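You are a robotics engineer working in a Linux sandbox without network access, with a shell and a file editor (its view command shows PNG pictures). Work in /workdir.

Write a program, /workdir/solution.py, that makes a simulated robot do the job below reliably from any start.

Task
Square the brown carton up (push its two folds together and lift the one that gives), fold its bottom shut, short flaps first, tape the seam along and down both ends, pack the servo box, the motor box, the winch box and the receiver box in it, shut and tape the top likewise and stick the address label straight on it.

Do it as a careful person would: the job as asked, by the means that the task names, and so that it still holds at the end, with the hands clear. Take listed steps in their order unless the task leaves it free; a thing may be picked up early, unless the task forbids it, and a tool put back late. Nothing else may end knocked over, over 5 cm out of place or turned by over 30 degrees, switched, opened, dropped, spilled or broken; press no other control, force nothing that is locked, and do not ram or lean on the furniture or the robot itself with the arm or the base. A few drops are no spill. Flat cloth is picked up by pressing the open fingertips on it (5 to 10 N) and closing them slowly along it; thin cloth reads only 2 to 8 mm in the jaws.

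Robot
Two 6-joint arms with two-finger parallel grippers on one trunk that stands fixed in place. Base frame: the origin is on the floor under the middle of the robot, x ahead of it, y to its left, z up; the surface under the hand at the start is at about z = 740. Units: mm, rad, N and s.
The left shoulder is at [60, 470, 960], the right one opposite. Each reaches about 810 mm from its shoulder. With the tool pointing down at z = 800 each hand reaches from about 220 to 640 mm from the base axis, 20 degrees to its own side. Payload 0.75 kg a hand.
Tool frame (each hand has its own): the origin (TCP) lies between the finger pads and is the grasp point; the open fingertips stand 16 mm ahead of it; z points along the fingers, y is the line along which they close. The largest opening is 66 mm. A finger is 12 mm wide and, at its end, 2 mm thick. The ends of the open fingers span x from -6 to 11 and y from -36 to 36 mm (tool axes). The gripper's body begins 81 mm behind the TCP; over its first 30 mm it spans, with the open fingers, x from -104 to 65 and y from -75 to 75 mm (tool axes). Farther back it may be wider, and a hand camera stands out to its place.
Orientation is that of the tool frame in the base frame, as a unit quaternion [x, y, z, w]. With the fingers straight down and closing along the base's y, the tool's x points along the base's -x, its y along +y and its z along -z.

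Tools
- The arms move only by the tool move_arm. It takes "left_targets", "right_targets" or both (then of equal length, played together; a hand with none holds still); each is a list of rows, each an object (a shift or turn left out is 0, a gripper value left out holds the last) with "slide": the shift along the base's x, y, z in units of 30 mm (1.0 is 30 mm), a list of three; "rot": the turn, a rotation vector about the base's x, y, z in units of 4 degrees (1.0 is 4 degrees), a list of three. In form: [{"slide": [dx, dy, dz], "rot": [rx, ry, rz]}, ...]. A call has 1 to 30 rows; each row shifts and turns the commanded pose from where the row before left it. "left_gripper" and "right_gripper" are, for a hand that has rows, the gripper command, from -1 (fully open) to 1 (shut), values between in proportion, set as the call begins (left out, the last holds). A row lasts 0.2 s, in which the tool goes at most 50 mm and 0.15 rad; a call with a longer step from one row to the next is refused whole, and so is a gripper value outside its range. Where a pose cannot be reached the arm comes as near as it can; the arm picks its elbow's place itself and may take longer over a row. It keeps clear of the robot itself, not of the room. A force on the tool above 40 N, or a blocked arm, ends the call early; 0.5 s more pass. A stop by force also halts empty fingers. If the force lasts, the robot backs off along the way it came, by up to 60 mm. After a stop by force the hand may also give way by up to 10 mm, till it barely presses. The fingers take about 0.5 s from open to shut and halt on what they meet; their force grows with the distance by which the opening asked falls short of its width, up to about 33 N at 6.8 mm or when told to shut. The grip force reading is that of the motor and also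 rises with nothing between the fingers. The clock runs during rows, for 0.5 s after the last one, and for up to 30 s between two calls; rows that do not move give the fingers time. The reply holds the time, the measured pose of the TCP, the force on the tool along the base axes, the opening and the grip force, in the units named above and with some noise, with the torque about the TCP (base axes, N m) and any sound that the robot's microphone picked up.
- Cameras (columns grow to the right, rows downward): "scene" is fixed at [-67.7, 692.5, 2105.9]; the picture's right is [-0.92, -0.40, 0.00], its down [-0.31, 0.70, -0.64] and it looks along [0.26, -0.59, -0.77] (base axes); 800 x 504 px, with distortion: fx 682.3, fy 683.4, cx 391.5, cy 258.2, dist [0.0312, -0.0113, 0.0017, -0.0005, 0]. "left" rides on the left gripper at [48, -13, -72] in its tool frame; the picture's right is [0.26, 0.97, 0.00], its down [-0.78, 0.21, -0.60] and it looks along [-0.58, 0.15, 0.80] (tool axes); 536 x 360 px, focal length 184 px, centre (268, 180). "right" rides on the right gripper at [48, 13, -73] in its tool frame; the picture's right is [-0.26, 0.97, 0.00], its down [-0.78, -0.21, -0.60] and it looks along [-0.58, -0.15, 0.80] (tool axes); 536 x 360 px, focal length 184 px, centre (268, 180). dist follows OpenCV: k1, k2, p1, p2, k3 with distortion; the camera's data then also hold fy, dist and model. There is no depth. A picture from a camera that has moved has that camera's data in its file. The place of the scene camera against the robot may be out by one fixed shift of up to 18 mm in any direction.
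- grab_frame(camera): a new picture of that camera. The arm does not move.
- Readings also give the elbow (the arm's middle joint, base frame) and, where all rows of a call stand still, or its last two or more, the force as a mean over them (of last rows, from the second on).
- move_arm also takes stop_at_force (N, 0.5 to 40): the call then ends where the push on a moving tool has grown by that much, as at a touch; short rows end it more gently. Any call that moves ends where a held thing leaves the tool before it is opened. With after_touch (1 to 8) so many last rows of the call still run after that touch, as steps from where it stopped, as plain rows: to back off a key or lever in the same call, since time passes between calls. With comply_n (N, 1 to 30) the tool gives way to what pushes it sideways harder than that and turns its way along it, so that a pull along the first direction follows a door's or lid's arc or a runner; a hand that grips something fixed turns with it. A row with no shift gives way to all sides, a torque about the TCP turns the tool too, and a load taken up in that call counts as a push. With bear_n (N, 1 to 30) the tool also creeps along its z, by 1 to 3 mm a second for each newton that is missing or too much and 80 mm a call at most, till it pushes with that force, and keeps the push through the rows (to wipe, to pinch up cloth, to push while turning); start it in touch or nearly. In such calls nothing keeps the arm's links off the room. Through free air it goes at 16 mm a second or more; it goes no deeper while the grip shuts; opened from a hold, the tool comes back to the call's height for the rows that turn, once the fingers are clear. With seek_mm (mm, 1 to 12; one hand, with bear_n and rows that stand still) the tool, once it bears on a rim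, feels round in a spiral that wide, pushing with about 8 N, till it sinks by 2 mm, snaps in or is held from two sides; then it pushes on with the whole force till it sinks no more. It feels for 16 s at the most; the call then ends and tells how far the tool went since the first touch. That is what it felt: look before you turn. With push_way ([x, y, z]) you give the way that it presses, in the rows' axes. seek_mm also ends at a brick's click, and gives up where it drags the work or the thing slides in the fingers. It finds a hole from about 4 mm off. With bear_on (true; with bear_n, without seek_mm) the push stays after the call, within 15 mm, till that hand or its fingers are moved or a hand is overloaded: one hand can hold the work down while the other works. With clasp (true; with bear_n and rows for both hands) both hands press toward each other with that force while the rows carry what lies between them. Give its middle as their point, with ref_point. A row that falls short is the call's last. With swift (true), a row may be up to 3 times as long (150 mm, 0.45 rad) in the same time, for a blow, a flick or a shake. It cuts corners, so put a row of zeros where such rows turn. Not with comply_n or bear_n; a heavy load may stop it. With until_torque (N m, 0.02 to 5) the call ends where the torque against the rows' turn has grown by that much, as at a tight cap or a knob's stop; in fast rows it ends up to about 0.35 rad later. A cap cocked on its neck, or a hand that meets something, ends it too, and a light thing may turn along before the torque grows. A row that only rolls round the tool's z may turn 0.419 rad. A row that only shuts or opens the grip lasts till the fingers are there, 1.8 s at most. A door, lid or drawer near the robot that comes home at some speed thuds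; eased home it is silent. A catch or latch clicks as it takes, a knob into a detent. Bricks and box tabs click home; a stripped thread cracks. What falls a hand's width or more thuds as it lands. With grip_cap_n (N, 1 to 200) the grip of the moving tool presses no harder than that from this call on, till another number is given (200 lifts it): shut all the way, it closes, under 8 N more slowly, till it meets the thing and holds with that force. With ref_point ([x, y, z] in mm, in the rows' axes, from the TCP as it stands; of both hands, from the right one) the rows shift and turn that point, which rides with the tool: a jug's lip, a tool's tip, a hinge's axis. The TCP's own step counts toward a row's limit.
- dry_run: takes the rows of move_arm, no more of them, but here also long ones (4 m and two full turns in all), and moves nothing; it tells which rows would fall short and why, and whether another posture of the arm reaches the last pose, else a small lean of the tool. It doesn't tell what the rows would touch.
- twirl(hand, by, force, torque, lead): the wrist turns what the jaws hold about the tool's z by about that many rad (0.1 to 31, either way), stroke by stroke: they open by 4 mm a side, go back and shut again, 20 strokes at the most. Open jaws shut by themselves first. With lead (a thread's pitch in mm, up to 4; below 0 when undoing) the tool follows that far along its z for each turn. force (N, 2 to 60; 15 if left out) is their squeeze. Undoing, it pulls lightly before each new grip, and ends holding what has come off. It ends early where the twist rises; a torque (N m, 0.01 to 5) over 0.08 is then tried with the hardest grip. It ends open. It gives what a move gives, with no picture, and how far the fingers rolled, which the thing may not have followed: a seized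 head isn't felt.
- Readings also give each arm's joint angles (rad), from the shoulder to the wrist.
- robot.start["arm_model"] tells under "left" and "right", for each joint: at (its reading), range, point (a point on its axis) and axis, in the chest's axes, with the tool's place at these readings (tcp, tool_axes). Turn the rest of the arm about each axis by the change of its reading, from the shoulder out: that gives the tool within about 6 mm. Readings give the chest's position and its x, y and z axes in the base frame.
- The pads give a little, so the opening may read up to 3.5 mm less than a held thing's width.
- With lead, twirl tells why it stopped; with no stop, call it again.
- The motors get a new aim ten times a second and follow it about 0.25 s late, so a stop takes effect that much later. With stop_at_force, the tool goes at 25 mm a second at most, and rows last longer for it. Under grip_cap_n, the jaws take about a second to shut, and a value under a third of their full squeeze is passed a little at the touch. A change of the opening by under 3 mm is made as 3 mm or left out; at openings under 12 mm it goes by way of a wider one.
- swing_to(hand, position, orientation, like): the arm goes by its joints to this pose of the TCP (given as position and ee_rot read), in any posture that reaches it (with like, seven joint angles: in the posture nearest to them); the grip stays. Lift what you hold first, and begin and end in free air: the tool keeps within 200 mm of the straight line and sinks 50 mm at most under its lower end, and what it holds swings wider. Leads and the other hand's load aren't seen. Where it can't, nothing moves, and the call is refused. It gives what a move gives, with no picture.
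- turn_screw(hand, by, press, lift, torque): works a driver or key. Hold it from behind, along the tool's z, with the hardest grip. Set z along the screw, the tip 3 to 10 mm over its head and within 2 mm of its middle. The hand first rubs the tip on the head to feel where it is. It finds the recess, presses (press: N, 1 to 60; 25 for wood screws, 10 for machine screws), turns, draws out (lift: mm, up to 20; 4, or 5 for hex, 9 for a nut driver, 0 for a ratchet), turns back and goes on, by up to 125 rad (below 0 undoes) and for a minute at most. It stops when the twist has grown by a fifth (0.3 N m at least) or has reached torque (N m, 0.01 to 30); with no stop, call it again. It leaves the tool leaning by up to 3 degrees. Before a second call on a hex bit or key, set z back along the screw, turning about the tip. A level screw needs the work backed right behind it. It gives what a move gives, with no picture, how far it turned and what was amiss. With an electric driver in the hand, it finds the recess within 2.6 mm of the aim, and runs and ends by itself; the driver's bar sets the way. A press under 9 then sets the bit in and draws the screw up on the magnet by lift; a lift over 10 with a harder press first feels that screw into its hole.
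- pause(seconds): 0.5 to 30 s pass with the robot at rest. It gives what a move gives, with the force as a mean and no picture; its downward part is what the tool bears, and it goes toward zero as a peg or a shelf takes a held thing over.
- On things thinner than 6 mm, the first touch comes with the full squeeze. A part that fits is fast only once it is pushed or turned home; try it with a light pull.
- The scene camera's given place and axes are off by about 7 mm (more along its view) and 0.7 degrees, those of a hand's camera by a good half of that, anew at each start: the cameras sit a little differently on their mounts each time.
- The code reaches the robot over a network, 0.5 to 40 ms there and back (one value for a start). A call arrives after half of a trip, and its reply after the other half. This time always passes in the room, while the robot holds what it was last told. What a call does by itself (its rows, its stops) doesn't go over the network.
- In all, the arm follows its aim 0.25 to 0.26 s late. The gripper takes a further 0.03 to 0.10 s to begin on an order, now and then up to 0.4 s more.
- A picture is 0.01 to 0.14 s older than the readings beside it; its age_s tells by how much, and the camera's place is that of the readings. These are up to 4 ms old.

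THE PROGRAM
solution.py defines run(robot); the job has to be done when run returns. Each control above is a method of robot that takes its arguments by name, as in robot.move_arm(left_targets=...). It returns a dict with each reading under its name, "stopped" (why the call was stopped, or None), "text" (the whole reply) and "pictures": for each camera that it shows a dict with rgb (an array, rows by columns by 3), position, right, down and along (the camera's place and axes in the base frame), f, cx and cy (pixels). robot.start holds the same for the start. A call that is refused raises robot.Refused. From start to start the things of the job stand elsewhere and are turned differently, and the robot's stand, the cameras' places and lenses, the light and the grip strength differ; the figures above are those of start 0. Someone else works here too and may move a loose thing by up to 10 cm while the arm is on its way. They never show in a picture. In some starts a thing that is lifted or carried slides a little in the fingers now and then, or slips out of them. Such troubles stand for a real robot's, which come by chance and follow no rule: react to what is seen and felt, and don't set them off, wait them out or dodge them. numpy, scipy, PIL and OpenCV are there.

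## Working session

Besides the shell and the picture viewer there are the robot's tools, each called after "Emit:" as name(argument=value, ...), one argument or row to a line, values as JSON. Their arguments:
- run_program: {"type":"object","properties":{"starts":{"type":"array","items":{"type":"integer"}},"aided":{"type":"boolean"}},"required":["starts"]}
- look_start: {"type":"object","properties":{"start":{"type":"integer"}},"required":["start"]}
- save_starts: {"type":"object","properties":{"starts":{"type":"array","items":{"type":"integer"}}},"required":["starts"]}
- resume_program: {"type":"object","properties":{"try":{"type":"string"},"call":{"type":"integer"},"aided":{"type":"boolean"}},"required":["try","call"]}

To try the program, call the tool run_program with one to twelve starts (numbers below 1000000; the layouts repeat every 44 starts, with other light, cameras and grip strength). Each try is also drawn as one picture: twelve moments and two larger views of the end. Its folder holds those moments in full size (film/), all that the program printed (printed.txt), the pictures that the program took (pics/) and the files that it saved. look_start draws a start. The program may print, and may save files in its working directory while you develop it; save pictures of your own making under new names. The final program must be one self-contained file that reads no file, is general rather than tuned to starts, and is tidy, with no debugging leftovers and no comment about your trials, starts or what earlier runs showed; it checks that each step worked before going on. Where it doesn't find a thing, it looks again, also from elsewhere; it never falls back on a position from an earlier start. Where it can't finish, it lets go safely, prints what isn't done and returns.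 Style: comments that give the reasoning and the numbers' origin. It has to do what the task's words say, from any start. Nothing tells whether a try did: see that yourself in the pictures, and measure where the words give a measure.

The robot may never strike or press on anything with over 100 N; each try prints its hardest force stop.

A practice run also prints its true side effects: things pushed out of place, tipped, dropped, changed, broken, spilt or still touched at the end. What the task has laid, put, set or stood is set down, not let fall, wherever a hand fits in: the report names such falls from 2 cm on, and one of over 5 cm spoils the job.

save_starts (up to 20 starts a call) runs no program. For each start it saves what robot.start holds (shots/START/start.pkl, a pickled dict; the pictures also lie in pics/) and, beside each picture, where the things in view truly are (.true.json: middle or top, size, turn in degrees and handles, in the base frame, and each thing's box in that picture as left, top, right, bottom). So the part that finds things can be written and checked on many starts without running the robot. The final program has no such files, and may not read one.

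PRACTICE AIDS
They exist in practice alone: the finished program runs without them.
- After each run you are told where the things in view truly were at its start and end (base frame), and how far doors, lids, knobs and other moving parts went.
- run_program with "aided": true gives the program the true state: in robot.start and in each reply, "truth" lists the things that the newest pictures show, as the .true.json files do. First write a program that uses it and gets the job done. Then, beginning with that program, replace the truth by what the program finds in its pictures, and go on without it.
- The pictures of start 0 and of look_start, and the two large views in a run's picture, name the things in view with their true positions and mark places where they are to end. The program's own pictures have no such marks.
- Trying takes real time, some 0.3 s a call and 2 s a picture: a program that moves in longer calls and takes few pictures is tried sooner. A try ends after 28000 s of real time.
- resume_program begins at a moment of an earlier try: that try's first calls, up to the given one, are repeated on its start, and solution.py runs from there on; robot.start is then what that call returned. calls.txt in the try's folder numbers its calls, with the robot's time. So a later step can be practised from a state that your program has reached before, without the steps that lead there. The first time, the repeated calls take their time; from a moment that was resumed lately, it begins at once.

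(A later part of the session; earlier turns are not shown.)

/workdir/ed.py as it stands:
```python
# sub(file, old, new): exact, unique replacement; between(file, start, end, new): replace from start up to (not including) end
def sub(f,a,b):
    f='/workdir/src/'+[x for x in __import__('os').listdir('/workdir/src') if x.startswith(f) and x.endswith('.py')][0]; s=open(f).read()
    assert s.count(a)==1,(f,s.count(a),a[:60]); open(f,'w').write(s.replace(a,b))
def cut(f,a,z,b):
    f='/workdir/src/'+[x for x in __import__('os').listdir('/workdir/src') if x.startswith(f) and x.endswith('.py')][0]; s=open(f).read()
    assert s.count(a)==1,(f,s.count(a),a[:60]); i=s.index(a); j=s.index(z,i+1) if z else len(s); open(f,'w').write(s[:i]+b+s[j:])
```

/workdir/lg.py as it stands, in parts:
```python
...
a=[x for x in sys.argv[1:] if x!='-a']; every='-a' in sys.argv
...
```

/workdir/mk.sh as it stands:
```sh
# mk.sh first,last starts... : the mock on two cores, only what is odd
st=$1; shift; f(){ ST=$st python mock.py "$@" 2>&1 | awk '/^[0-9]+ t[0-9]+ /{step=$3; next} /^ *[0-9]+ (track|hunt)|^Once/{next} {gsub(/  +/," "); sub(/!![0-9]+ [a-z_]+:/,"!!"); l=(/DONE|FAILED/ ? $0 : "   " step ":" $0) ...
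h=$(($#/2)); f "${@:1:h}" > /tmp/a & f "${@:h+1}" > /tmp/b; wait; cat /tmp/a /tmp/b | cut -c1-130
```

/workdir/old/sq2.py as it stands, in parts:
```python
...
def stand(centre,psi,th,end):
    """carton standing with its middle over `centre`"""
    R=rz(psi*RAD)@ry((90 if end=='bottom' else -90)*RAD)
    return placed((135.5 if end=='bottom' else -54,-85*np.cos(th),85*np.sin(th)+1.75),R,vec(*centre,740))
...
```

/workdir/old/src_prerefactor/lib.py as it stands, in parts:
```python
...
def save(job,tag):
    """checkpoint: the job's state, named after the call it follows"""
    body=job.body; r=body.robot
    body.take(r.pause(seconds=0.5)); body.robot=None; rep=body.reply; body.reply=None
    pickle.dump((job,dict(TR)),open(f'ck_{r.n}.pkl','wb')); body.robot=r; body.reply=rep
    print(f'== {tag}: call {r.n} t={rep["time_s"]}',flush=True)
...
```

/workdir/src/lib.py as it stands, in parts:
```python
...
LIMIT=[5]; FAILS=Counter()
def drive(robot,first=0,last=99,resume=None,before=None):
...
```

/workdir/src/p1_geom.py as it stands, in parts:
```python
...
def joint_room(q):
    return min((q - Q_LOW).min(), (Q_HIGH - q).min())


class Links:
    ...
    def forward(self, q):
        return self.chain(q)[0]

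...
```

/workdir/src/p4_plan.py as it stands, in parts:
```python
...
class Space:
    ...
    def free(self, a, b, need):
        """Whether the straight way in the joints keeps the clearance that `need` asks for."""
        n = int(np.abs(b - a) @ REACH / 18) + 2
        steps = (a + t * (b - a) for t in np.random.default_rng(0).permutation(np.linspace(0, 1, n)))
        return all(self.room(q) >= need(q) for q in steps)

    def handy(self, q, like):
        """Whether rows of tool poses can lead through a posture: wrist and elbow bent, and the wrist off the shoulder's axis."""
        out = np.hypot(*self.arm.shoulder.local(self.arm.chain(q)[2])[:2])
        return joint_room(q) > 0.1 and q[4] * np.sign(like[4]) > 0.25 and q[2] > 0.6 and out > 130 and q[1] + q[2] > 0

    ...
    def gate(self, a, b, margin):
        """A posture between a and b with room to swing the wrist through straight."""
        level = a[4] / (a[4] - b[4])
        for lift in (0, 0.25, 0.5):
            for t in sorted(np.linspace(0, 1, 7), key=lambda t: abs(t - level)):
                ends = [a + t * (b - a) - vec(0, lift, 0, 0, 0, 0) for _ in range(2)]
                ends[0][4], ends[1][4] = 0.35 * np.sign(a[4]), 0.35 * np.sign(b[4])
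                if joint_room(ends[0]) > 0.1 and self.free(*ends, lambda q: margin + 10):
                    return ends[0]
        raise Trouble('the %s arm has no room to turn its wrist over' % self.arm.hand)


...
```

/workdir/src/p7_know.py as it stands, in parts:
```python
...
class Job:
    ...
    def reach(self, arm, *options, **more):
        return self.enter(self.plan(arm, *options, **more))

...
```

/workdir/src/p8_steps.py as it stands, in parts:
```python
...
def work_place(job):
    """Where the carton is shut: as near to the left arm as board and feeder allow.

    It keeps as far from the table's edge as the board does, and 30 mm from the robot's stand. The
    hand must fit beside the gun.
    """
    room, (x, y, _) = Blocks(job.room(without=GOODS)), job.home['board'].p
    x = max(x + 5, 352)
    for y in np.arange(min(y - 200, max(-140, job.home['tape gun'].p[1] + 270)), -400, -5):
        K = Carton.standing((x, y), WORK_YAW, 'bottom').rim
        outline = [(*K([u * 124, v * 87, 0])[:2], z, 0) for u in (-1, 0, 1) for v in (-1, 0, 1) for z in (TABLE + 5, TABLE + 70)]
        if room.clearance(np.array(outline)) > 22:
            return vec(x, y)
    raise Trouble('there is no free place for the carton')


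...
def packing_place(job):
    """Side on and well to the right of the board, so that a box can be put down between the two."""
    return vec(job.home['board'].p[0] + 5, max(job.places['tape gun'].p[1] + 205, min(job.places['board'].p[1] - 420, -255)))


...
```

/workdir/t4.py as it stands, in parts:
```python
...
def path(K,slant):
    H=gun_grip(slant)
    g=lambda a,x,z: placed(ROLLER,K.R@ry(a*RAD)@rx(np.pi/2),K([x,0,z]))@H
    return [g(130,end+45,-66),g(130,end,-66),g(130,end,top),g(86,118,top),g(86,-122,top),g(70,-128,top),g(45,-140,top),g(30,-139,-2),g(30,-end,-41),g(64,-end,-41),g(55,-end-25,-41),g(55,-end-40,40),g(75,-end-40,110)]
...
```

```bash
cd /workdir; cat > /tmp/e.py <<'EOF'
from ed import *
sub('p4', "                if joint_room(ends[0]) > 0.1 and self.free(*ends, lambda q: margin + 10):", "                if self.handy(ends[0], a) and self.arm.forward(ends[0]).p[0] > 180 and self.free(*ends, lambda q: margin + 10):")
sub('p4', "        for lift in (0, 0.25, 0.5):", "        for lift, stretch in product((0, 0.25, 0.5), (0, 0.4)):")
sub('p4', "vec(0, lift, 0, 0, 0, 0) for _ in range(2)]", "vec(0, lift, stretch, 0, 0, 0) for _ in range(2)]")
EOF
python /tmp/e.py; sed -i 's#/^ \*\[0-9\]+ (track|hunt)|^Once/{next}#/^ *[0-9]+ (track|hunt)|^Once|^The label|room 0 .*q5 -|room [5-9] .*slack ([2-9][0-9]|1[0-9][0-9]|[2-9][0-9][0-9])|arms 1[01] apart/{next}#' mk.sh; time bash mk.sh 0,99 0 1 2 3 4 5 6 7 8 9 10 11 12 13 14 15 16 17 18 19
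```

```text
   crease_short: left room 5 (-63, 55, 180) slack 12 q5 0.5
   fold_first_long: left room 3 (-41, 100, 180) slack 76 q5 1.2
0 DONE 336 calls 829 s; cpu 9
   fold_first_long: left room 3 (-41, 100, 180) slack 183 q5 1.4
1 DONE 344 calls 819 s; cpu 9
2 DONE 352 calls 838 s; cpu 9
   fold_first_long: left room 3 (-41, 100, 180) slack 207 q5 1.5
3 DONE 376 calls 877 s; cpu 12
   fold_first_long: left room 3 (-41, 100, 180) slack 207 q5 1.5
4 DONE 351 calls 848 s; cpu 10
   open_carton: left room 4 (-105, 30, -150) slack 79 q5 0.8
   fold_first_long: left room 3 (-41, 100, 180) slack 137 q5 1.4
5 DONE 331 calls 803 s; cpu 9
   draw_square: right room 15 (-138, 4, -180) slack 11 q5 1.9
6 DONE 381 calls 894 s; cpu 11
7 DONE 368 calls 865 s; cpu 10
8 DONE 367 calls 868 s; cpu 9
9 DONE 357 calls 847 s; cpu 9
   fold_first_long: left room 3 (-41, 100, 180) slack 145 q5 1.4
10 DONE 332 calls 797 s; cpu 9
   tip_up: right room 15 (22, 64, -82) slack 11 q5 0.7
   draw_square: right room 15 (-138, 4, -180) slack 6 q5 2.0
11 DONE 371 calls 871 s; cpu 10
12 DONE 352 calls 849 s; cpu 9
   open_carton: right room 2 (56, 25, 55) slack 177 q5 0.6
   tip_up: right room 15 (21, 64, -82) slack 8 q5 0.7
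   draw_square: !! Trouble('the right arm has no posture for its next step') line [221]
13 FAILED square it up, shut and tape its bottom one of its steps fails again and again
14 DONE 378 calls 895 s; cpu 12
15 DONE 338 calls 818 s; cpu 8
   fold_first_long: left room 3 (-41, 100, 180) slack 207 q5 1.5
16 DONE 383 calls 889 s; cpu 12
   crease_short: left room 13 (-63, 45, 90) slack 14 q5 0.5
   run_tape: MOCK: arms 12 apart at 286
17 DONE 344 calls 834 s; cpu 8
   run_tape: MOCK: arms 12 apart at 114
18 DONE 371 calls 878 s; cpu 10
19 DONE 344 calls 835 s; cpu 8
real	1m37.445s
user	3m5.482s
sys	0m0.124s
```

```bash
cd /workdir; cat > /tmp/e.py <<'EOF'
from ed import *
sub('p8', """    It keeps as far from the table's edge as the board does, and 30 mm from the robot's stand. The
    hand must fit beside the gun.
""", """    It keeps about as far from the table's edge as the board does, 30 mm from the robot's stand, and
    with its flaps within the right arm's reach. The hand must fit beside the gun.
""")
sub('p8', "    x = max(x + 5, 352)\n", "    x = np.clip(x + 5, 352, 425)\n")
sub('p8', "vec(job.home['board'].p[0] + 5, max(", "vec(min(job.home['board'].p[0] + 5, 430), max(")
EOF
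python /tmp/e.py; bash mk.sh 0,99 11 13; cp -r src old/src_097
cat > solution.py <<'EOF'
import sys; sys.path.insert(0,'/workdir/src')
from lib import *
def run(robot):
    LIMIT[0]=5
    drive(robot)
EOF
```

```text
11 DONE 369 calls 861 s; cpu 11
   open_carton: right room 2 (56, 25, 55) slack 177 q5 0.6
13 DONE 378 calls 874 s; cpu 11
```

Emit:
run_program(
  starts=[0,3,11,14],
  aided=true,
)

```text
start 0: the program ran to its end; ended at 1201 s after 729 calls; force stops 3, the hardest at 40 N; side effects: motor box was let fall 5 cm into its place; picture: runs/097_start0/film.png
truly, at the start (base frame, mm): brown carton middle [350.0, -270.0, 742.0], turned -95.0 degrees; servo box middle [294.0, 46.0, 765.0], turned -92.0 degrees; brown carton inside top [306.0, -266.0, 828.0], turned -95.0 degrees; motor box middle [291.0, -54.0, 769.0], turned -92.0 degrees; winch box middle [388.0, 42.0, 767.0], turned -92.0 degrees; receiver box middle [385.0, -58.0, 761.0], turned -92.0 degrees; address label middle [529.0, -4.0, 815.0], turned -90.0 degrees; brown carton back top flap middle [429.0, -447.0, 752.0], turned to 0.0 degrees (shut 90.0, open 0.0); brown carton back wall middle [335.0, -439.0, 752.0], turned to 178.0 degrees (shut 90.0, open 0.0); brown carton front top flap middle [444.0, -278.0, 742.0], turned to 0.0 degrees (shut 90.0, open 0.0); brown carton left top flap middle [443.0, -243.0, 749.0], turned to 0.0 degrees (shut 90.0, open 0.0); brown carton left wall middle [353.0, -235.0, 749.0], turned to 2.0 degrees (shut 90.0, open 0.0); goods board middle [339.0, -6.0, 744.0], turned -92.0 degrees; brown carton back bottom flap middle [242.0, -431.0, 752.0], turned to 0.0 degrees (shut 90.0, open 0.0); brown carton front bottom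 flap middle [257.0, -262.0, 742.0], turned to 0.0 degrees (shut 90.0, open 0.0); leaflet middle [723.0, -315.0, 873.0], turned -91.0 degrees
truly, at the end (base frame, mm): brown carton middle [326.0, -511.0, 792.0], turned 174.0 degrees; motor box middle [282.0, -16.0, 769.0], turned -93.0 degrees; winch box middle [388.0, 48.0, 767.0], turned -92.0 degrees; receiver box middle [408.0, -22.0, 761.0], turned -91.0 degrees; address label middle [529.0, -4.0, 815.0], turned -90.0 degrees; goods board middle [340.0, 0.0, 744.0], turned -92.0 degrees; label feeder middle [555.0, -4.0, 777.0], turned -90.0 degrees; brown carton back wall middle [344.0, -339.0, 794.0], turned to 90.2 degrees (shut 90.0, open 0.0); brown carton back top flap middle [344.0, -340.0, 888.0], turned to 1.1 degrees (shut 90.0, open 0.0); brown carton right wall middle [214.0, -412.0, 793.0], turned to 89.8 degrees (shut 90.0, open 0.0); brown carton right top flap middle [220.0, -414.0, 883.0], turned to 8.0 degrees (shut 90.0, open 0.0)
truly, parts that move: brown carton back top flap turns from 90 (shut) to 0 (open) degrees: 0 at the start, -2.7 to 2.8 on the way, 1.1 at the end; brown carton back wall turns from 90 (shut) to 0 (open) degrees: 178 at the start, 45.1 to 178 on the way, 90.2 at the end; brown carton front top flap turns from 90 (shut) to 0 (open) degrees: 0 at the start, -17.4 to 3.8 on the way, -3.3 at the end; brown carton left top flap turns from 90 (shut) to 0 (open) degrees: 0 at the start, -0.2 to 1.1 on the way, 1 at the end; brown carton left wall turns from 90 (shut) to 0 (open) degrees: 2 at the start, 2 to 113.7 on the way, 89.8 at the end; brown carton back bottom flap turns from 90 (shut) to 0 (open) degrees: 0 at the start, -16.6 to 90.3 on the way, 89.3 at the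 end; brown carton front bottom flap turns from 90 (shut) to 0 (open) degrees: 0 at the start, -1.5 to 90.3 on the way, 89.8 at the end; brown carton left bottom flap turns from 90 (shut) to 0 (open) degrees: 0 at the start, -42.3 to 96.9 on the way, 89.7 at the end
FAILED Abort('too many troubles')

start 3: the program ran to its end; ended at 1402 s after 1005 calls; force stops 2, the hardest at 40 N; side effects: none; picture: runs/097_start3/film.png
truly, at the start (base frame, mm): brown carton middle [362.0, -75.0, 742.0], turned -97.0 degrees; servo box middle [284.0, 243.0, 765.0], turned -85.0 degrees; brown carton inside top [318.0, -70.0, 828.0], turned -97.0 degrees; motor box middle [293.0, 143.0, 769.0], turned -85.0 degrees; winch box middle [377.0, 252.0, 767.0], turned -85.0 degrees; receiver box middle [386.0, 152.0, 761.0], turned -85.0 degrees; address label middle [520.0, 198.0, 815.0], turned -91.0 degrees; brown carton left wall middle [367.0, -41.0, 749.0], turned to 2.0 degrees (shut 90.0, open 0.0); brown carton left bottom flap middle [277.0, -29.0, 749.0], turned to 0.0 degrees (shut 90.0, open 0.0); brown carton front bottom flap middle [269.0, -63.0, 742.0], turned to 0.0 degrees (shut 90.0, open 0.0); brown carton left top flap middle [456.0, -52.0, 749.0], turned to 0.0 degrees (shut 90.0, open 0.0); brown carton front top flap middle [455.0, -87.0, 742.0], turned to 0.0 degrees (shut 90.0, open 0.0); brown carton back wall middle [340.0, -244.0, 752.0], turned to 178.0 degrees (shut 90.0, open 0.0); brown carton back bottom flap middle [247.0, -232.0, 752.0], turned to 0.0 degrees (shut 90.0, open 0.0); brown carton back top flap middle [434.0, -256.0, 752.0], turned to 0.0 degrees (shut 90.0, open 0.0); goods board middle [335.0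, 198.0, 744.0], turned -85.0 degrees
truly, at the end (base frame, mm): brown carton middle [309.0, -209.0, 792.0], turned 144.0 degrees; address label middle [386.0, -104.0, 845.0], turned -126.0 degrees; red tape gun middle [444.0, -461.0, 769.0], turned 5.0 degrees; brown carton front top flap middle [334.0, -174.0, 843.0], turned to 90.1 degrees (shut 90.0, open 0.0); brown carton left top flap middle [422.0, -184.0, 839.0], turned to 89.8 degrees (shut 90.0, open 0.0); brown carton left wall middle [457.0, -209.0, 792.0], turned to 88.7 degrees (shut 90.0, open 0.0)
truly, parts that move: brown carton left wall turns from 90 (shut) to 0 (open) degrees: 2 at the start, 2 to 113.7 on the way, 88.7 at the end; brown carton left bottom flap turns from 90 (shut) to 0 (open) degrees: 0 at the start, -30.3 to 96.5 on the way, 89.7 at the end; brown carton front bottom flap turns from 90 (shut) to 0 (open) degrees: 0 at the start, -0.2 to 90.3 on the way, 90 at the end; brown carton left top flap turns from 90 (shut) to 0 (open) degrees: 0 at the start, 0 to 103.7 on the way, 89.8 at the end; brown carton front top flap turns from 90 (shut) to 0 (open) degrees: 0 at the start, -17.2 to 90.3 on the way, 90.1 at the end; brown carton back wall turns from 90 (shut) to 0 (open) degrees: 178 at the start, 45 to 178 on the way, 91.3 at the end; brown carton back bottom flap turns from 90 (shut) to 0 (open) degrees: 0 at the start, -15.4 to 90.3 on the way, 90 at the end; brown carton back top flap turns from 90 (shut) to 0 (open) degrees: 0 at the start, -1 to 90.3 on the way, 90.1 at the end
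DONE

start 11: the program ran to its end; ended at 1354 s after 907 calls; force stops 0; side effects: none; picture: runs/097_start11/film.png
truly, at the start (base frame, mm): brown carton middle [462.0, -116.0, 742.0], turned -85.0 degrees; servo box middle [384.0, 214.0, 765.0], turned -87.0 degrees; brown carton inside top [418.0, -120.0, 828.0], turned -85.0 degrees; motor box middle [388.0, 114.0, 769.0], turned -87.0 degrees; winch box middle [478.0, 219.0, 767.0], turned -87.0 degrees; receiver box middle [482.0, 119.0, 761.0], turned -87.0 degrees; address label middle [630.0, 165.0, 815.0], turned -97.0 degrees; brown carton left bottom flap middle [369.0, -89.0, 749.0], turned to 0.0 degrees (shut 90.0, open 0.0); brown carton front bottom flap middle [368.0, -125.0, 742.0], turned to 0.0 degrees (shut 90.0, open 0.0); brown carton left wall middle [459.0, -81.0, 749.0], turned to 2.0 degrees (shut 90.0, open 0.0); brown carton back bottom flap middle [383.0, -294.0, 752.0], turned to 0.0 degrees (shut 90.0, open 0.0); brown carton back wall middle [477.0, -286.0, 752.0], turned to 178.0 degrees (shut 90.0, open 0.0); brown carton left top flap middle [549.0, -74.0, 749.0], turned to 0.0 degrees (shut 90.0, open 0.0); brown carton front top flap middle [555.0, -108.0, 742.0], turned to 0.0 degrees (shut 90.0, open 0.0); brown carton back top flap middle [570.0, -278.0, 752.0], turned to 0.0 degrees (shut 90.0, open 0.0); goods board middle [433.0, 166.0, 744.0], turned -87.0 degrees
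truly, at the end (base frame, mm): brown carton middle [489.0, -61.0, 792.0], turned -37.0 degrees; address label middle [461.0, -98.0, 845.0], turned -126.0 degrees; red tape gun middle [529.0, -509.0, 769.0], turned 17.0 degrees; brown carton back wall middle [385.0, -200.0, 792.0], turned to 90.3 degrees (shut 90.0, open 0.0); brown carton back top flap middle [411.0, -166.0, 843.0], turned to 89.9 degrees (shut 90.0, open 0.0); brown carton right top flap middle [499.0, -178.0, 839.0], turned to 89.9 degrees (shut 90.0, open 0.0)
truly, parts that move: brown carton left bottom flap turns from 90 (shut) to 0 (open) degrees: 0 at the start, -30.3 to 95.8 on the way, 89.7 at the end; brown carton front bottom flap turns from 90 (shut) to 0 (open) degrees: 0 at the start, -4.6 to 90.3 on the way, 90 at the end; brown carton left wall turns from 90 (shut) to 0 (open) degrees: 2 at the start, 2 to 113.3 on the way, 89.7 at the end; brown carton back bottom flap turns from 90 (shut) to 0 (open) degrees: 0 at the start, -15.3 to 90.3 on the way, 90 at the end; brown carton back wall turns from 90 (shut) to 0 (open) degrees: 178 at the start, 45 to 178 on the way, 90.3 at the end; brown carton left top flap turns from 90 (shut) to 0 (open) degrees: 0 at the start, 0 to 90 on the way, 89.9 at the end; brown carton front top flap turns from 90 (shut) to 0 (open) degrees: 0 at the start, -16.1 to 90.3 on the way, 90.2 at the end; brown carton back top flap turns from 90 (shut) to 0 (open) degrees: 0 at the start, -0.3 to 90.3 on the way, 89.9 at the end
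DONE

start 14: the program ran to its end; ended at 1823 s after 1264 calls; force stops 0; side effects: none; picture: runs/097_start14/film.png
truly, at the start (base frame, mm): brown carton middle [419.0, -85.0, 742.0], turned -81.0 degrees; servo box middle [326.0, 261.0, 765.0], turned -90.0 degrees; brown carton inside top [375.0, -93.0, 828.0], turned -81.0 degrees; motor box middle [327.0, 161.0, 769.0], turned -90.0 degrees; winch box middle [420.0, 261.0, 767.0], turned -90.0 degrees; receiver box middle [421.0, 161.0, 761.0], turned -90.0 degrees; address label middle [572.0, 185.0, 815.0], turned -91.0 degrees; brown carton left bottom flap middle [325.0, -65.0, 749.0], turned to 0.0 degrees (shut 90.0, open 0.0); brown carton front bottom flap middle [327.0, -101.0, 742.0], turned to 0.0 degrees (shut 90.0, open 0.0); brown carton left wall middle [414.0, -51.0, 749.0], turned to 2.0 degrees (shut 90.0, open 0.0); goods board middle [373.0, 211.0, 744.0], turned -90.0 degrees; brown carton left top flap middle [503.0, -36.0, 749.0], turned to 0.0 degrees (shut 90.0, open 0.0); brown carton back bottom flap middle [354.0, -268.0, 752.0], turned to 0.0 degrees (shut 90.0, open 0.0); brown carton front top flap middle [512.0, -70.0, 742.0], turned to 0.0 degrees (shut 90.0, open 0.0); brown carton back wall middle [447.0, -253.0, 752.0], turned to 178.0 degrees (shut 90.0, open 0.0); label feeder middle [598.0, 185.0, 777.0], turned -91.0 degrees
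truly, at the end (base frame, mm): brown carton middle [431.0, -63.0, 792.0], turned -36.0 degrees; address label middle [406.0, -98.0, 845.0], turned -126.0 degrees; red tape gun middle [476.0, -444.0, 769.0], turned 16.0 degrees; brown carton back wall middle [330.0, -204.0, 792.0], turned to 90.7 degrees (shut 90.0, open 0.0); brown carton back top flap middle [355.0, -169.0, 843.0], turned to 89.8 degrees (shut 90.0, open 0.0); brown carton right top flap middle [444.0, -180.0, 839.0], turned to 89.9 degrees (shut 90.0, open 0.0); brown carton right wall middle [478.0, -205.0, 792.0], turned to 89.3 degrees (shut 90.0, open 0.0)
truly, parts that move: brown carton left bottom flap turns from 90 (shut) to 0 (open) degrees: 0 at the start, -30.7 to 96.3 on the way, 89.7 at the end; brown carton front bottom flap turns from 90 (shut) to 0 (open) degrees: 0 at the start, -0.4 to 90.3 on the way, 90 at the end; brown carton left wall turns from 90 (shut) to 0 (open) degrees: 2 at the start, 2 to 135 on the way, 89.3 at the end; brown carton left top flap turns from 90 (shut) to 0 (open) degrees: 0 at the start, 0 to 92.1 on the way, 89.9 at the end; brown carton back bottom flap turns from 90 (shut) to 0 (open) degrees: 0 at the start, -15 to 90.3 on the way, 90 at the end; brown carton front top flap turns from 90 (shut) to 0 (open) degrees: 0 at the start, -16 to 90.3 on the way, 90.2 at the end; brown carton back wall turns from 90 (shut) to 0 (open) degrees: 178 at the start, 45 to 178 on the way, 90.7 at the end; brown carton back top flap turns from 90 (shut) to 0 (open) degrees: 0 at the start, -1.8 to 90.3 on the way, 89.8 at the end
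DONE
```

```bash
cd /workdir; python lg.py 097/3; python lg.py 097/11
```

```text
##### 097_start3
== 0 stage 0
gauge [2,-1,0] b maxerr 4
== 38 stage 1
39 crack_carton 20 0
>>53 stopped in row 10 (right hand): the force on the tool passed its limit at 40 N (the readings ar L[-1,8,11] R[-1,-4,-1]
60 open_carton
 88 slr 302/91%/1.4 l[354,-155,825] y-5 W77 | err[-2,-5,-2] y-2 W1
88 tip_up bottom [352,-140]
== 104 stage 2
107 shift_carton [352,-140]; 123 square_up [352,-140]; 123 draw_square [352,-140]; 143 crease_short; 159 fold_shorts; 173 fold_first_long; 187 fold_second_long
203 hold_seam; 216 take_gun
     right room 0 (48, 14, -146) slack 246 q5 -0.6
235 run_tape
>>242 rr 247 r 249 rrr 257 rrr 263 r 265 snap
279 put_gun_back
     right room 0 (73, 58, -85) slack 270 q5 -1.3
     right room 0 (73, 58, -84) slack 268 q5 -1.3
298 tape_holds
== 306 stage 3
309 slide_shut [376,-115]; 327 lay_down [391,-115]
>>354 stopped in row 1 (left hand): the force on the tool passed its limit at 40 N (the readings are  L[-1,0,-2] R[0,0,0]
364 tip_up top [341,-248]
== 381 stage 4
 383 servo sr 16/88%/5.4! [286,242,765] y5 | err[0,-1,0] y-0
386 pack_box servo box; 416 pack_box servo box
     right room 3 (-6, 24, 0) slack 237 q5 1.0
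== 447 stage 5
449 pack_box motor box
 474 hunt receiver sl 48/98%/2.7 [392,159,761] y1 | err[0,-1,0] y-4 0s
474 pack_box motor box
     right room 4 (174, 22, 180) slack 156 q5 1.6
== 506 stage 6
508 pack_box winch box; 533 pack_box winch box
     right room 3 (-5, 32, 0) slack 235 q5 1.0
 568 winch slr 57/89%/3.3 [398,-252,805] y-96 | err[-2,-1,8] y0
== 568 stage 7
 570 receiver sl 19/100%/3.8! [390,160,761] y2 | err[-1,0,0] y-3
573 pack_box receiver box
 598 receiver sl 23/65%/5.0! [275,23,749] y0 | err[1,2,-3] y-1
 598 hunt receiver sl 0/0%/22.5! [275,23,749] y0 | err[1,2,-3] y-1 1s
 600 receiver slr 43/74%/3.2! [275,23,749] y0 | err[0,2,-3] y-1
 600 hunt receiver slr 43/74%/3.2! [275,23,749] y0 | err[0,1,-3] y-1 2s
603 pack_box receiver box
     right room 2 (175, 32, 0) slack 126 q5 1.8
== 633 stage 8
636 shift_carton [352,-140]; 652 fold_shorts; 669 fold_first_long
     left room 3 (-41, 100, 2) slack 206 q5 -1.5
683 fold_second_long
 700 slr 213/72%/1.8! t[350,-134,794] y-127 W89 ft23 lt86 bt36 rt83 | err[-1,-2,2] y0 W0 ft=90 rt=90
 700 hunt slr 215/67%/1.1! t[350,-134,794] y-127 W89 ft22 lt86 bt35 rt83 | err[-1,-3,2] y0 W0 ft=90 rt=90 0s
 703 slrl 424/71%/1.2! t[349,-133,794] y-127 W89 ft92 lt87 bt36 rt83 | err[-1,-1,2] y0 W0
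 703 hunt slrl 422/69%/0.9! t[349,-133,794] y-127 W89 ft92 lt87 bt35 rt84 | err[-1,-1,2] y0 W0 0s
705 hold_seam; 721 take_gun
     right room 0 (43, 14, -146) slack 249 q5 -0.6
736 run_tape
>>743 rsnaprr 744 r 749 rrr 765 rrr 775 snap
787 put_gun_back
 789 gun sr 169/74%/2.0! [221,-34,1100] y-43 held[50,-17,-9][0,8,2] | err[1,-2,1] y-4
     right room 0 (77, 59, -82) slack 260 q5 -1.4
     right room 0 (77, 59, -83) slack 260 q5 -1.4
808 tape_holds; 822 hold_seam; 835 take_gun
     right room 0 (65, 9, -122) slack 252 q5 -0.7
 850 gun slr 244/71%/1.8! [443,-469,948] y-21 held[48,-18,-8][0,7,1] | err[-3,1,2] y-0
850 run_tape
     right room 6 (48, 96, 40) slack 181 q5 -1.3
>>857 r 862 rr 872 snapr 880 r 882 snap
894 put_gun_back
 896 gun sr 174/74%/2.0! [225,-42,1103] y-35 held[51,-16,-8][0,8,3] | err[0,-2,1] y-5
     right room 0 (76, 59, -84) slack 266 q5 -1.4
     right room 0 (75, 59, -84) slack 270 q5 -1.4
915 tape_holds
== 923 stage 9
929 take_label; 946 stick_label
 958 loose rs 117/89%/2.3 [359,-93,950] y-38 held[3,0,3] | err[-36,25,39] y0
975 press_on
 994 slr 208/93%/1.8 t[361,-139,794] y-126 W88 ft55 lt89 bt90 rt86 | err[0,-1,2] y0 W0 ft=90
 998 rs 256/77%/1.4 t[359,-139,794] y-126 W89 ft57 lt89 bt89 rt86 | err[-1,-1,2] y0 W0 ft=90
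The label lies 2 mm from the middle of its flap and 0 degrees from straight.
DONE 23 min cpu 86
##### 097_start11
== 0 stage 0
gauge [-3,-2,0]  maxerr 4
== 38 stage 1
40 crack_carton 20 0; 60 open_carton; 90 tip_up bottom [425,-140]
== 106 stage 2
109 shift_carton [425,-140]; 123 square_up [425,-140]; 123 draw_square [425,-140]
     right room 15 (168, 7, 125) slack 10 q5 2.0
 144 slr 233/39%/2.9! b[425,-140,876] y52 W91 lb-15 bb-5 rb40 | err[18,-7,-21] y-5 W6 lb=-7 rb=27 T[-1. -0.2 -0. ]
 144 hunt slr 245/34%/3.5! b[425,-140,876] y52 W91 lb-15 bb-5 rb40 | err[18,-7,-21] y-5 W6 lb=-7 rb=27 T[-1. -0.2 -0. ] 5s
 147 slrl 390/16%/2.8! b[425,-140,876] y52 W91 lb-15 bb-5 rb40 | err[18,-7,-21] y-5 W6 lb=-7 rb=27 T[-1. -0.2 0. ]
 147 hunt slrl 442/25%/1.9! b[425,-140,876] y52 W91 lb-15 bb-5 rb40 | err[18,-7,-21] y-5 W6 lb=-7 rb=27 T[-1. -0.2 0. ] 6s
 147 slrl 392/16%/2.7! b[425,-140,876] y52 W91 lb-15 bb-5 rb40 | err[18,-7,-21] y-5 W6 lb=-7 rb=27 T[-1. -0.2 0. ]
 149 slrll 519/34%/2.1! b[425,-140,876] y52 W91 lb-15 bb-5 rb40 | err[18,-7,-20] y-5 W6 lb=-7 rb=28 T[-1. -0.2 -0. ]
 149 hunt slrll 376/14%/3.4! b[425,-140,876] y52 W91 lb-15 bb-5 rb40 | err[18,-7,-20] y-5 W6 lb=-7 rb=28 T[-1. -0.2 -0. ] 17s
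 151 slrlll 506/27%/2.1! b[425,-140,876] y52 W91 lb-15 bb-5 rb40 | err[19,-7,-20] y-5 W6 lb=-7 rb=28 T[-1. -0.2 0. ]
 151 hunt slrlll 629/17%/1.7! b[425,-140,876] y52 W91 lb-15 bb-5 rb40 | err[19,-7,-20] y-5 W6 lb=-7 rb=28 T[-1. -0.2 0. ] 20s
  !!151 square_up: Trouble('the carton is not to be seen') line [250]
Once more, as the carton is not to be seen.
157 square_up [425,-140]; 157 draw_square [425,-140]; 177 crease_short; 190 fold_shorts; 206 fold_first_long
 212 slr 279/82%/1.7 b[408,-125,876] y52 W88 fb-4 lb104 rb92 | err[-2,5,-1] y0 W-1 lb=95 rb=106
224 fold_second_long; 238 hold_seam; 254 take_gun
     right room 0 (34, 13, -161) slack 205 q5 -0.7
269 run_tape
 274 gun sl 66/64%/3.2! [676,-331,936] y141 held[49,-19,-4][0,4,0] | err[1,-3,-2] y0
>>277 r 283 r 285 rrr 293 rrr 301 r 302 snap
314 put_gun_back
 316 gun sr 156/74%/2.3! [301,-41,1184] y-39 held[52,-16,-4][0,5,3] | err[3,0,1] y-4
     right room 0 (58, 59, -85) slack 210 q5 -1.2
     right room 0 (55, 58, -86) slack 211 q5 -1.2
335 tape_holds
== 343 stage 3
346 slide_shut [472,-115]; 359 lay_down [487,-115]
 403 slr 238/88%/1.4 l[498,-117,827] y-1 W90 fb89 lb104 bb89 rb91 | err[2,5,-1] y1 W0 lb=90 rt=10
403 tip_up top [430,-255]
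  !!404 tip_up: Trouble('the right arm has no posture for its next step') line [183]
Once more, as the right arm has no posture for its next step.
409 tip_up top [430,-255]
 423 sr 225/12%/3.1! t[430,-255,794] y85 W90 | err[-49,-106,2] y28 W0 lb=90 rt=10
 423 hunt sr 181/39%/2.8! t[430,-255,794] y85 W90 | err[-49,-106,2] y28 W0 lb=90 rt=10 1s
 423 sr 226/12%/3.0! t[430,-255,794] y85 W90 | err[-49,-106,2] y28 W0 lb=90 rt=10
 426 hunt srr 264/94%/1.7 t[479,-150,794] y57 W90 rt10 | err[0,0,2] y0 W0 lb=90 0s
426 shift_carton [430,-255]
== 439 stage 4
 441 servo sr 18/94%/5.1! [383,212,765] y3 | err[2,0,0] y-0
444 pack_box servo box; 466 pack_box servo box
== 500 stage 5
503 pack_box motor box
     right room 4 (178, 32, 0) slack 66 q5 2.0
== 532 stage 6
534 pack_box winch box; 563 pack_box winch box
     right room 6 (-2, 22, -180) slack 159 q5 1.1
== 594 stage 7
597 pack_box receiver box; 625 pack_box receiver box
== 656 stage 8
659 shift_carton [425,-140]; 676 fold_shorts; 692 fold_first_long; 711 fold_second_long; 727 hold_seam; 744 take_gun
     right room 0 (34, 13, -161) slack 176 q5 -0.7
758 run_tape
 763 gun sl 65/69%/3.2! [680,-320,855] y143 held[49,-19,-7][0,6,0] | err[1,-3,-2] y-0
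>>766 r 767 r 773 rrr 784 rrr 792 r 793 snaprsnap
808 put_gun_back
 810 gun sr 143/72%/2.4! [300,-36,1101] y-36 held[53,-16,-7][0,6,3] | err[3,-1,2] y-4
     right room 0 (60, 59, -85) slack 206 q5 -1.3
 816 gun slr 130/72%/2.4! [518,-553,951] y-41 held[59,-17,-10][0,8,2] | err[-4,2,0] y-1
     right room 0 (62, 59, -82) slack 206 q5 -1.3
828 tape_holds
== 836 stage 9
842 take_label
 849 feeder slr 269/86%/2.5 [631,161,815] y-7 | err[5,-2,0] y0
 855 hunt feeder slr 288/15%/3.7! [631,161,815] y-7 | err[111,-13,-57] y0 0s
855 stick_label
 863 loose rs 92/92%/2.4 [434,-86,950] y-38 held[-6,0,1] | err[-32,25,36] y-1
873 press_on
The label lies 3 mm from the middle of its flap and 1 degrees from straight.
DONE 23 min cpu 139
```

View /workdir/runs/097_start11/film.png

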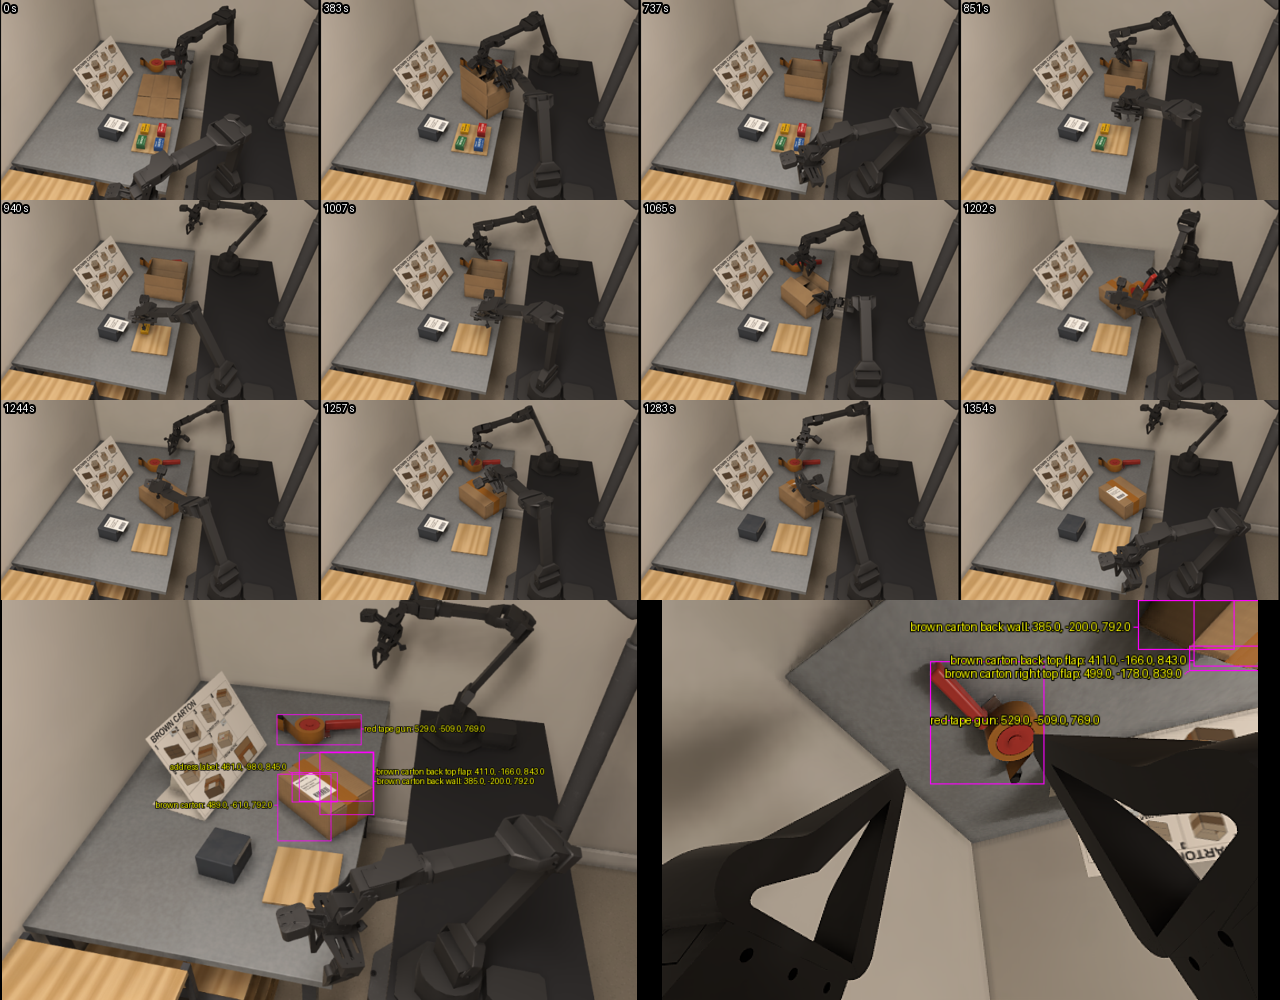

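```bash
cd /workdir; python lg.py 097/0 | cut -c1-150; python - <<'EOF'
from PIL import Image
im=Image.open('/workdir/runs/097_start3/film.png'); W,H=im.size; im.crop((0,600,W,H)).save('/workdir/v/a.png')
EOF
```

```text
##### 097_start0
== 0 stage 0
gauge [2,1,0] bo maxerr 3
== 38 stage 1
40 crack_carton 20 0
>>55 stopped in row 17 (left hand): the force on the tool passed its limit at 40 N (the readings are L[4,-9,0] R[1,-1,3]
 61 hunt receiver slr 55/96%/2.5 [398,-30,761] y-2 | err[-4,0,0] y-1 0s
61 crack_carton 23 0
>>73 stopped in row 9 (right hand): the force on the tool passed its limit at 40 N (the readings are L[5,-10,1] R[0,0,0]
>>74 stopped in row 30 (right hand): the force on the tool passed its limit at 40 N (the readings ar L[4,-7,3] R[-1,-1,3]
79 crack_carton 23 -3; 96 open_carton
 124 slr 377/93%/1.5 l[349,-338,822] y-7 W71 | err[-3,-6,-2] y-2 W0
 124 hunt receiver slr 52/92%/2.1 [407,-20,761] y-1 | err[-3,1,0] y0 0s
124 tip_up bottom [352,-294]
== 139 stage 2
142 shift_carton [352,-274]; 158 square_up [352,-274]; 158 draw_square [352,-274]
  !!176 draw_square: Trouble('a flap is not in the jaws') line [226, 154]
Once more, as a flap is not in the jaws.
 183 sr 193/95%/2.1 b[388,-325,876] y57 W72 lb-9 bb-7 rb-4 | err[1,-1,-6] y0 W1
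183 shift_carton [352,-274]; 198 square_up [352,-274]; 198 draw_square [352,-274]
 219 slr 336/89%/1.6 b[346,-271,876] y54 W89 fb-5 lb-22 rb37 | err[-4,7,-2] y2 W0
219 crease_short
     left room 7 (-61, 55, 180) slack 11 q5 0.5
232 fold_shorts
     left room 6 (-60, 55, -90) slack 19 q5 0.7
246 fold_first_long
 251 slr 236/73%/1.9! b[342,-274,876] y54 W87 lb84 bb-5 rt-4 rb87 | err[3,-3,-1] y1 W-1 lb=97 rb=106
260 fold_second_long; 274 hold_seam; 287 take_gun
     right room 0 (13, 12, 180) slack 177 q5 -0.7
 302 gun slr 140/72%/1.9! [421,-676,946] y-35 held[47,-18,-5][0,6,0] | err[-1,1,0] y-1
302 run_tape
 308 gun sl 67/60%/3.1! [596,-466,936] y142 held[47,-18,-5][0,6,0] | err[1,-1,0] y2
>>311 r 316 r 318 rrr 325 rrr 333 r 335 snap
350 put_gun_back
 352 gun sr 123/72%/2.1! [224,-175,1187] y-36 held[49,-17,-5][0,6,2] | err[0,-4,1] y2
     right room 0 (59, 59, -84) slack 196 q5 -1.5
     right room 0 (61, 59, -83) slack 191 q5 -1.6
371 tape_holds; 385 hold_seam; 395 take_gun
     right room 0 (15, 12, 180) slack 174 q5 -0.7
 412 gun slr 114/71%/2.0! [425,-680,946] y-35 held[49,-18,-6][0,6,0] | err[-1,1,1] y-1
412 run_tape
 417 gun sl 54/57%/3.4! [598,-462,936] y142 held[49,-18,-6][0,6,0] | err[0,-1,1] y2
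>>420 rr 424 r 426 rrr 435 rrr 442 r 444 snap
457 put_gun_back
 460 gun slr 132/63%/2.1! [222,-173,1183] y-40 held[51,-17,-5][0,6,2] | err[1,-4,2] y3
     right room 0 (59, 59, -84) slack 192 q5 -1.6
 467 gun slr 137/68%/2.1! [418,-686,951] y-45 held[47,-17,-11][0,12,2] | err[0,3,0] y0
     right room 0 (66, 60, -80) slack 174 q5 -1.6
 480 sl 130/42%/4.5! b[353,-272,876] y53 W91 fb87 lb84 bb84 rb84 | err[1,3,-79] y1 W0 T[-1. 0. 0.1]
 480 hunt sl 155/34%/3.0! b[353,-272,876] y53 W91 fb87 lb84 bb84 rb84 | err[1,3,-79] y1 W0 T[-1. 0. 0.1] 2s
 483 slr 287/59%/1.9! b[353,-272,876] y53 W91 fb87 lb84 bb84 rb84 | err[1,3,-81] y1 W0 T[-1. 0. 0.1]
 483 hunt slr 283/54%/1.1! b[353,-272,876] y53 W91 fb87 lb84 bb84 rb84 | err[1,3,-81] y1 W0 T[-1. 0. 0.1] 3s
 486 slrl 425/37%/1.7! b[353,-272,876] y53 W91 fb87 lb84 bb84 rb84 | err[-8,-38,-108] y38 W0 T[-0.3 -0.4 0.9]
 486 hunt slrl 426/37%/1.1! b[353,-272,876] y53 W91 fb87 lb84 bb84 rb84 | err[-8,-38,-108] y38 W0 T[-0.3 -0.4 0.9] 3s
 488 slrlr 494/24%/1.9! b[353,-272,876] y53 W91 fb87 lb84 bb84 rb84 | err[-10,-41,-109] y37 W0 T[-0.3 -0.4 0.9]
 488 hunt slrlr 459/17%/2.7! b[353,-272,876] y53 W91 fb87 lb84 bb84 rb84 | err[-10,-41,-109] y37 W0 T[-0.3 -0.4 0.9] 4s
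 488 slrlr 495/24%/1.9! b[353,-272,876] y53 W91 fb87 lb84 bb84 rb84 | err[-10,-41,-109] y37 W0 T[-0.3 -0.4 0.9]
 488 hunt slrlr 459/17%/2.7! b[353,-272,876] y53 W91 fb87 lb84 bb84 rb84 | err[-10,-41,-109] y37 W0 T[-0.3 -0.4 0.9] 4s
 490 slrlrr 664/25%/1.6! b[353,-272,876] y53 W91 fb87 lb84 bb84 rb84 | err[22,-27,-22] y13 W0 T[-1. 0.1 0.1]
 490 hunt slrlrr 618/25%/1.1! b[353,-272,876] y53 W91 fb87 lb84 bb84 rb84 | err[22,-27,-22] y13 W0 T[-1. 0.1 0.1] 11s
 490 slrlrr 664/25%/1.6! b[353,-272,876] y53 W91 fb87 lb84 bb84 rb84 | err[22,-27,-22] y13 W0 T[-1. 0.1 0.1]
 493 slrlrrl 695/18%/1.8! b[353,-272,876] y53 W91 fb87 lb84 bb84 rb84 | err[13,-39,-5] y11 W0
 493 hunt slrlrrl 701/15%/2.7! b[353,-272,876] y53 W91 fb87 lb84 bb84 rb84 | err[13,-39,-5] y11 W0 12s
 493 slrlrrl 697/19%/1.8! b[353,-272,876] y53 W91 fb87 lb84 bb84 rb84 | err[13,-39,-5] y11 W0
Once more, as the carton is not to be seen.
 500 sr 125/78%/2.9 b[337,-237,876] y42 W90 fb89 lb84 bb83 rb83 | err[-3,-3,-5] y1 W0 bb=90
500 tape_holds
 502 l 75/83%/2.3 b[338,-235,876] y43 W89 fb89 lb84 bb83 rb83 | err[-1,-2,-5] y1 W-1
 504 r 121/72%/2.1! b[336,-233,876] y46 W87 fb88 lb84 bb84 rb83 | err[-4,0,-5] y4 W-3
 506 l 110/60%/2.2! b[336,-233,876] y46 W87 fb88 lb84 bb84 rb83 | err[-4,1,-5] y4 W-3
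 510 l 89/62%/2.3! b[340,-234,876] y44 W87 fb84 lb84 bb85 rb83 | err[0,0,-5] y2 W-3
512 slide_shut [352,-274]
 520 slr 354/80%/1.4 b[339,-236,876] y43 W90 fb85 lb84 bb83 rb83 | err[-1,-2,-5] y1 W0 rb=90
 528 slr 381/88%/1.2 b[349,-277,876] y50 W90 fb90 lb84 bb55 rb81 | err[-1,-3,-1] y0 W0 bb=90 rb=90
528 fold_first_long
 533 slr 303/90%/1.4 b[349,-278,876] y50 W90 fb89 lb84 bb58 rb81 | err[-1,-3,-1] y1 W0 bb=90 rb=90
  !!536 fold_first_long: Trouble('a flap is not in the jaws') line [358, 154]
Once more, as a flap is not in the jaws.
 543 sr 144/90%/2.2 b[349,-276,876] y50 W90 fb88 lb84 bb59 rb81 | err[-2,-1,-1] y0 W0 bb=90 rb=90
543 fold_first_long
 551 slr 290/87%/1.3 b[347,-274,876] y50 W91 fb89 lb84 bb63 rb82 | err[-3,0,-1] y0 W1 bb=90 rb=90
  !!554 fold_first_long: Trouble('a flap is not in the jaws') line [358, 154]
Once more, as a flap is not in the jaws.
560 tape_holds
== 572 stage 3
575 slide_shut [379,-276]; 589 lay_down [394,-276]; 631 tip_up top [344,-424]
== 651 stage 4
 653 servo sl 0/0%/12.0! [293,47,765] y-2 | err[-3,-5,0] y0
 653 hunt servo sl 0/0%/22.5! [293,47,765] y-2 | err[-3,-5,0] y0 1s
 656 servo slr 23/70%/4.3! [293,51,765] y-1 | err[-3,-1,0] y1
 656 hunt servo slr 10/10%/8.3! [293,51,765] y-1 | err[-3,-1,0] y1 2s
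659 pack_box servo box
     right room 4 (-6, 22, 180) slack 304 q5 0.9
== 685 stage 5
688 pack_box motor box; 713 pack_box motor box
>>729 stopped in row 1 (right hand): the held thing left the tool L[0,-1,0] R[-6,-12,-2]
!!729 pack_box: Trouble('the right hand was stopped or lost its hold') line [804, 788]
Once more, as the right hand was stopped or lost its hold.
FAILED Abort('too many troubles') 19 min cpu 132
```

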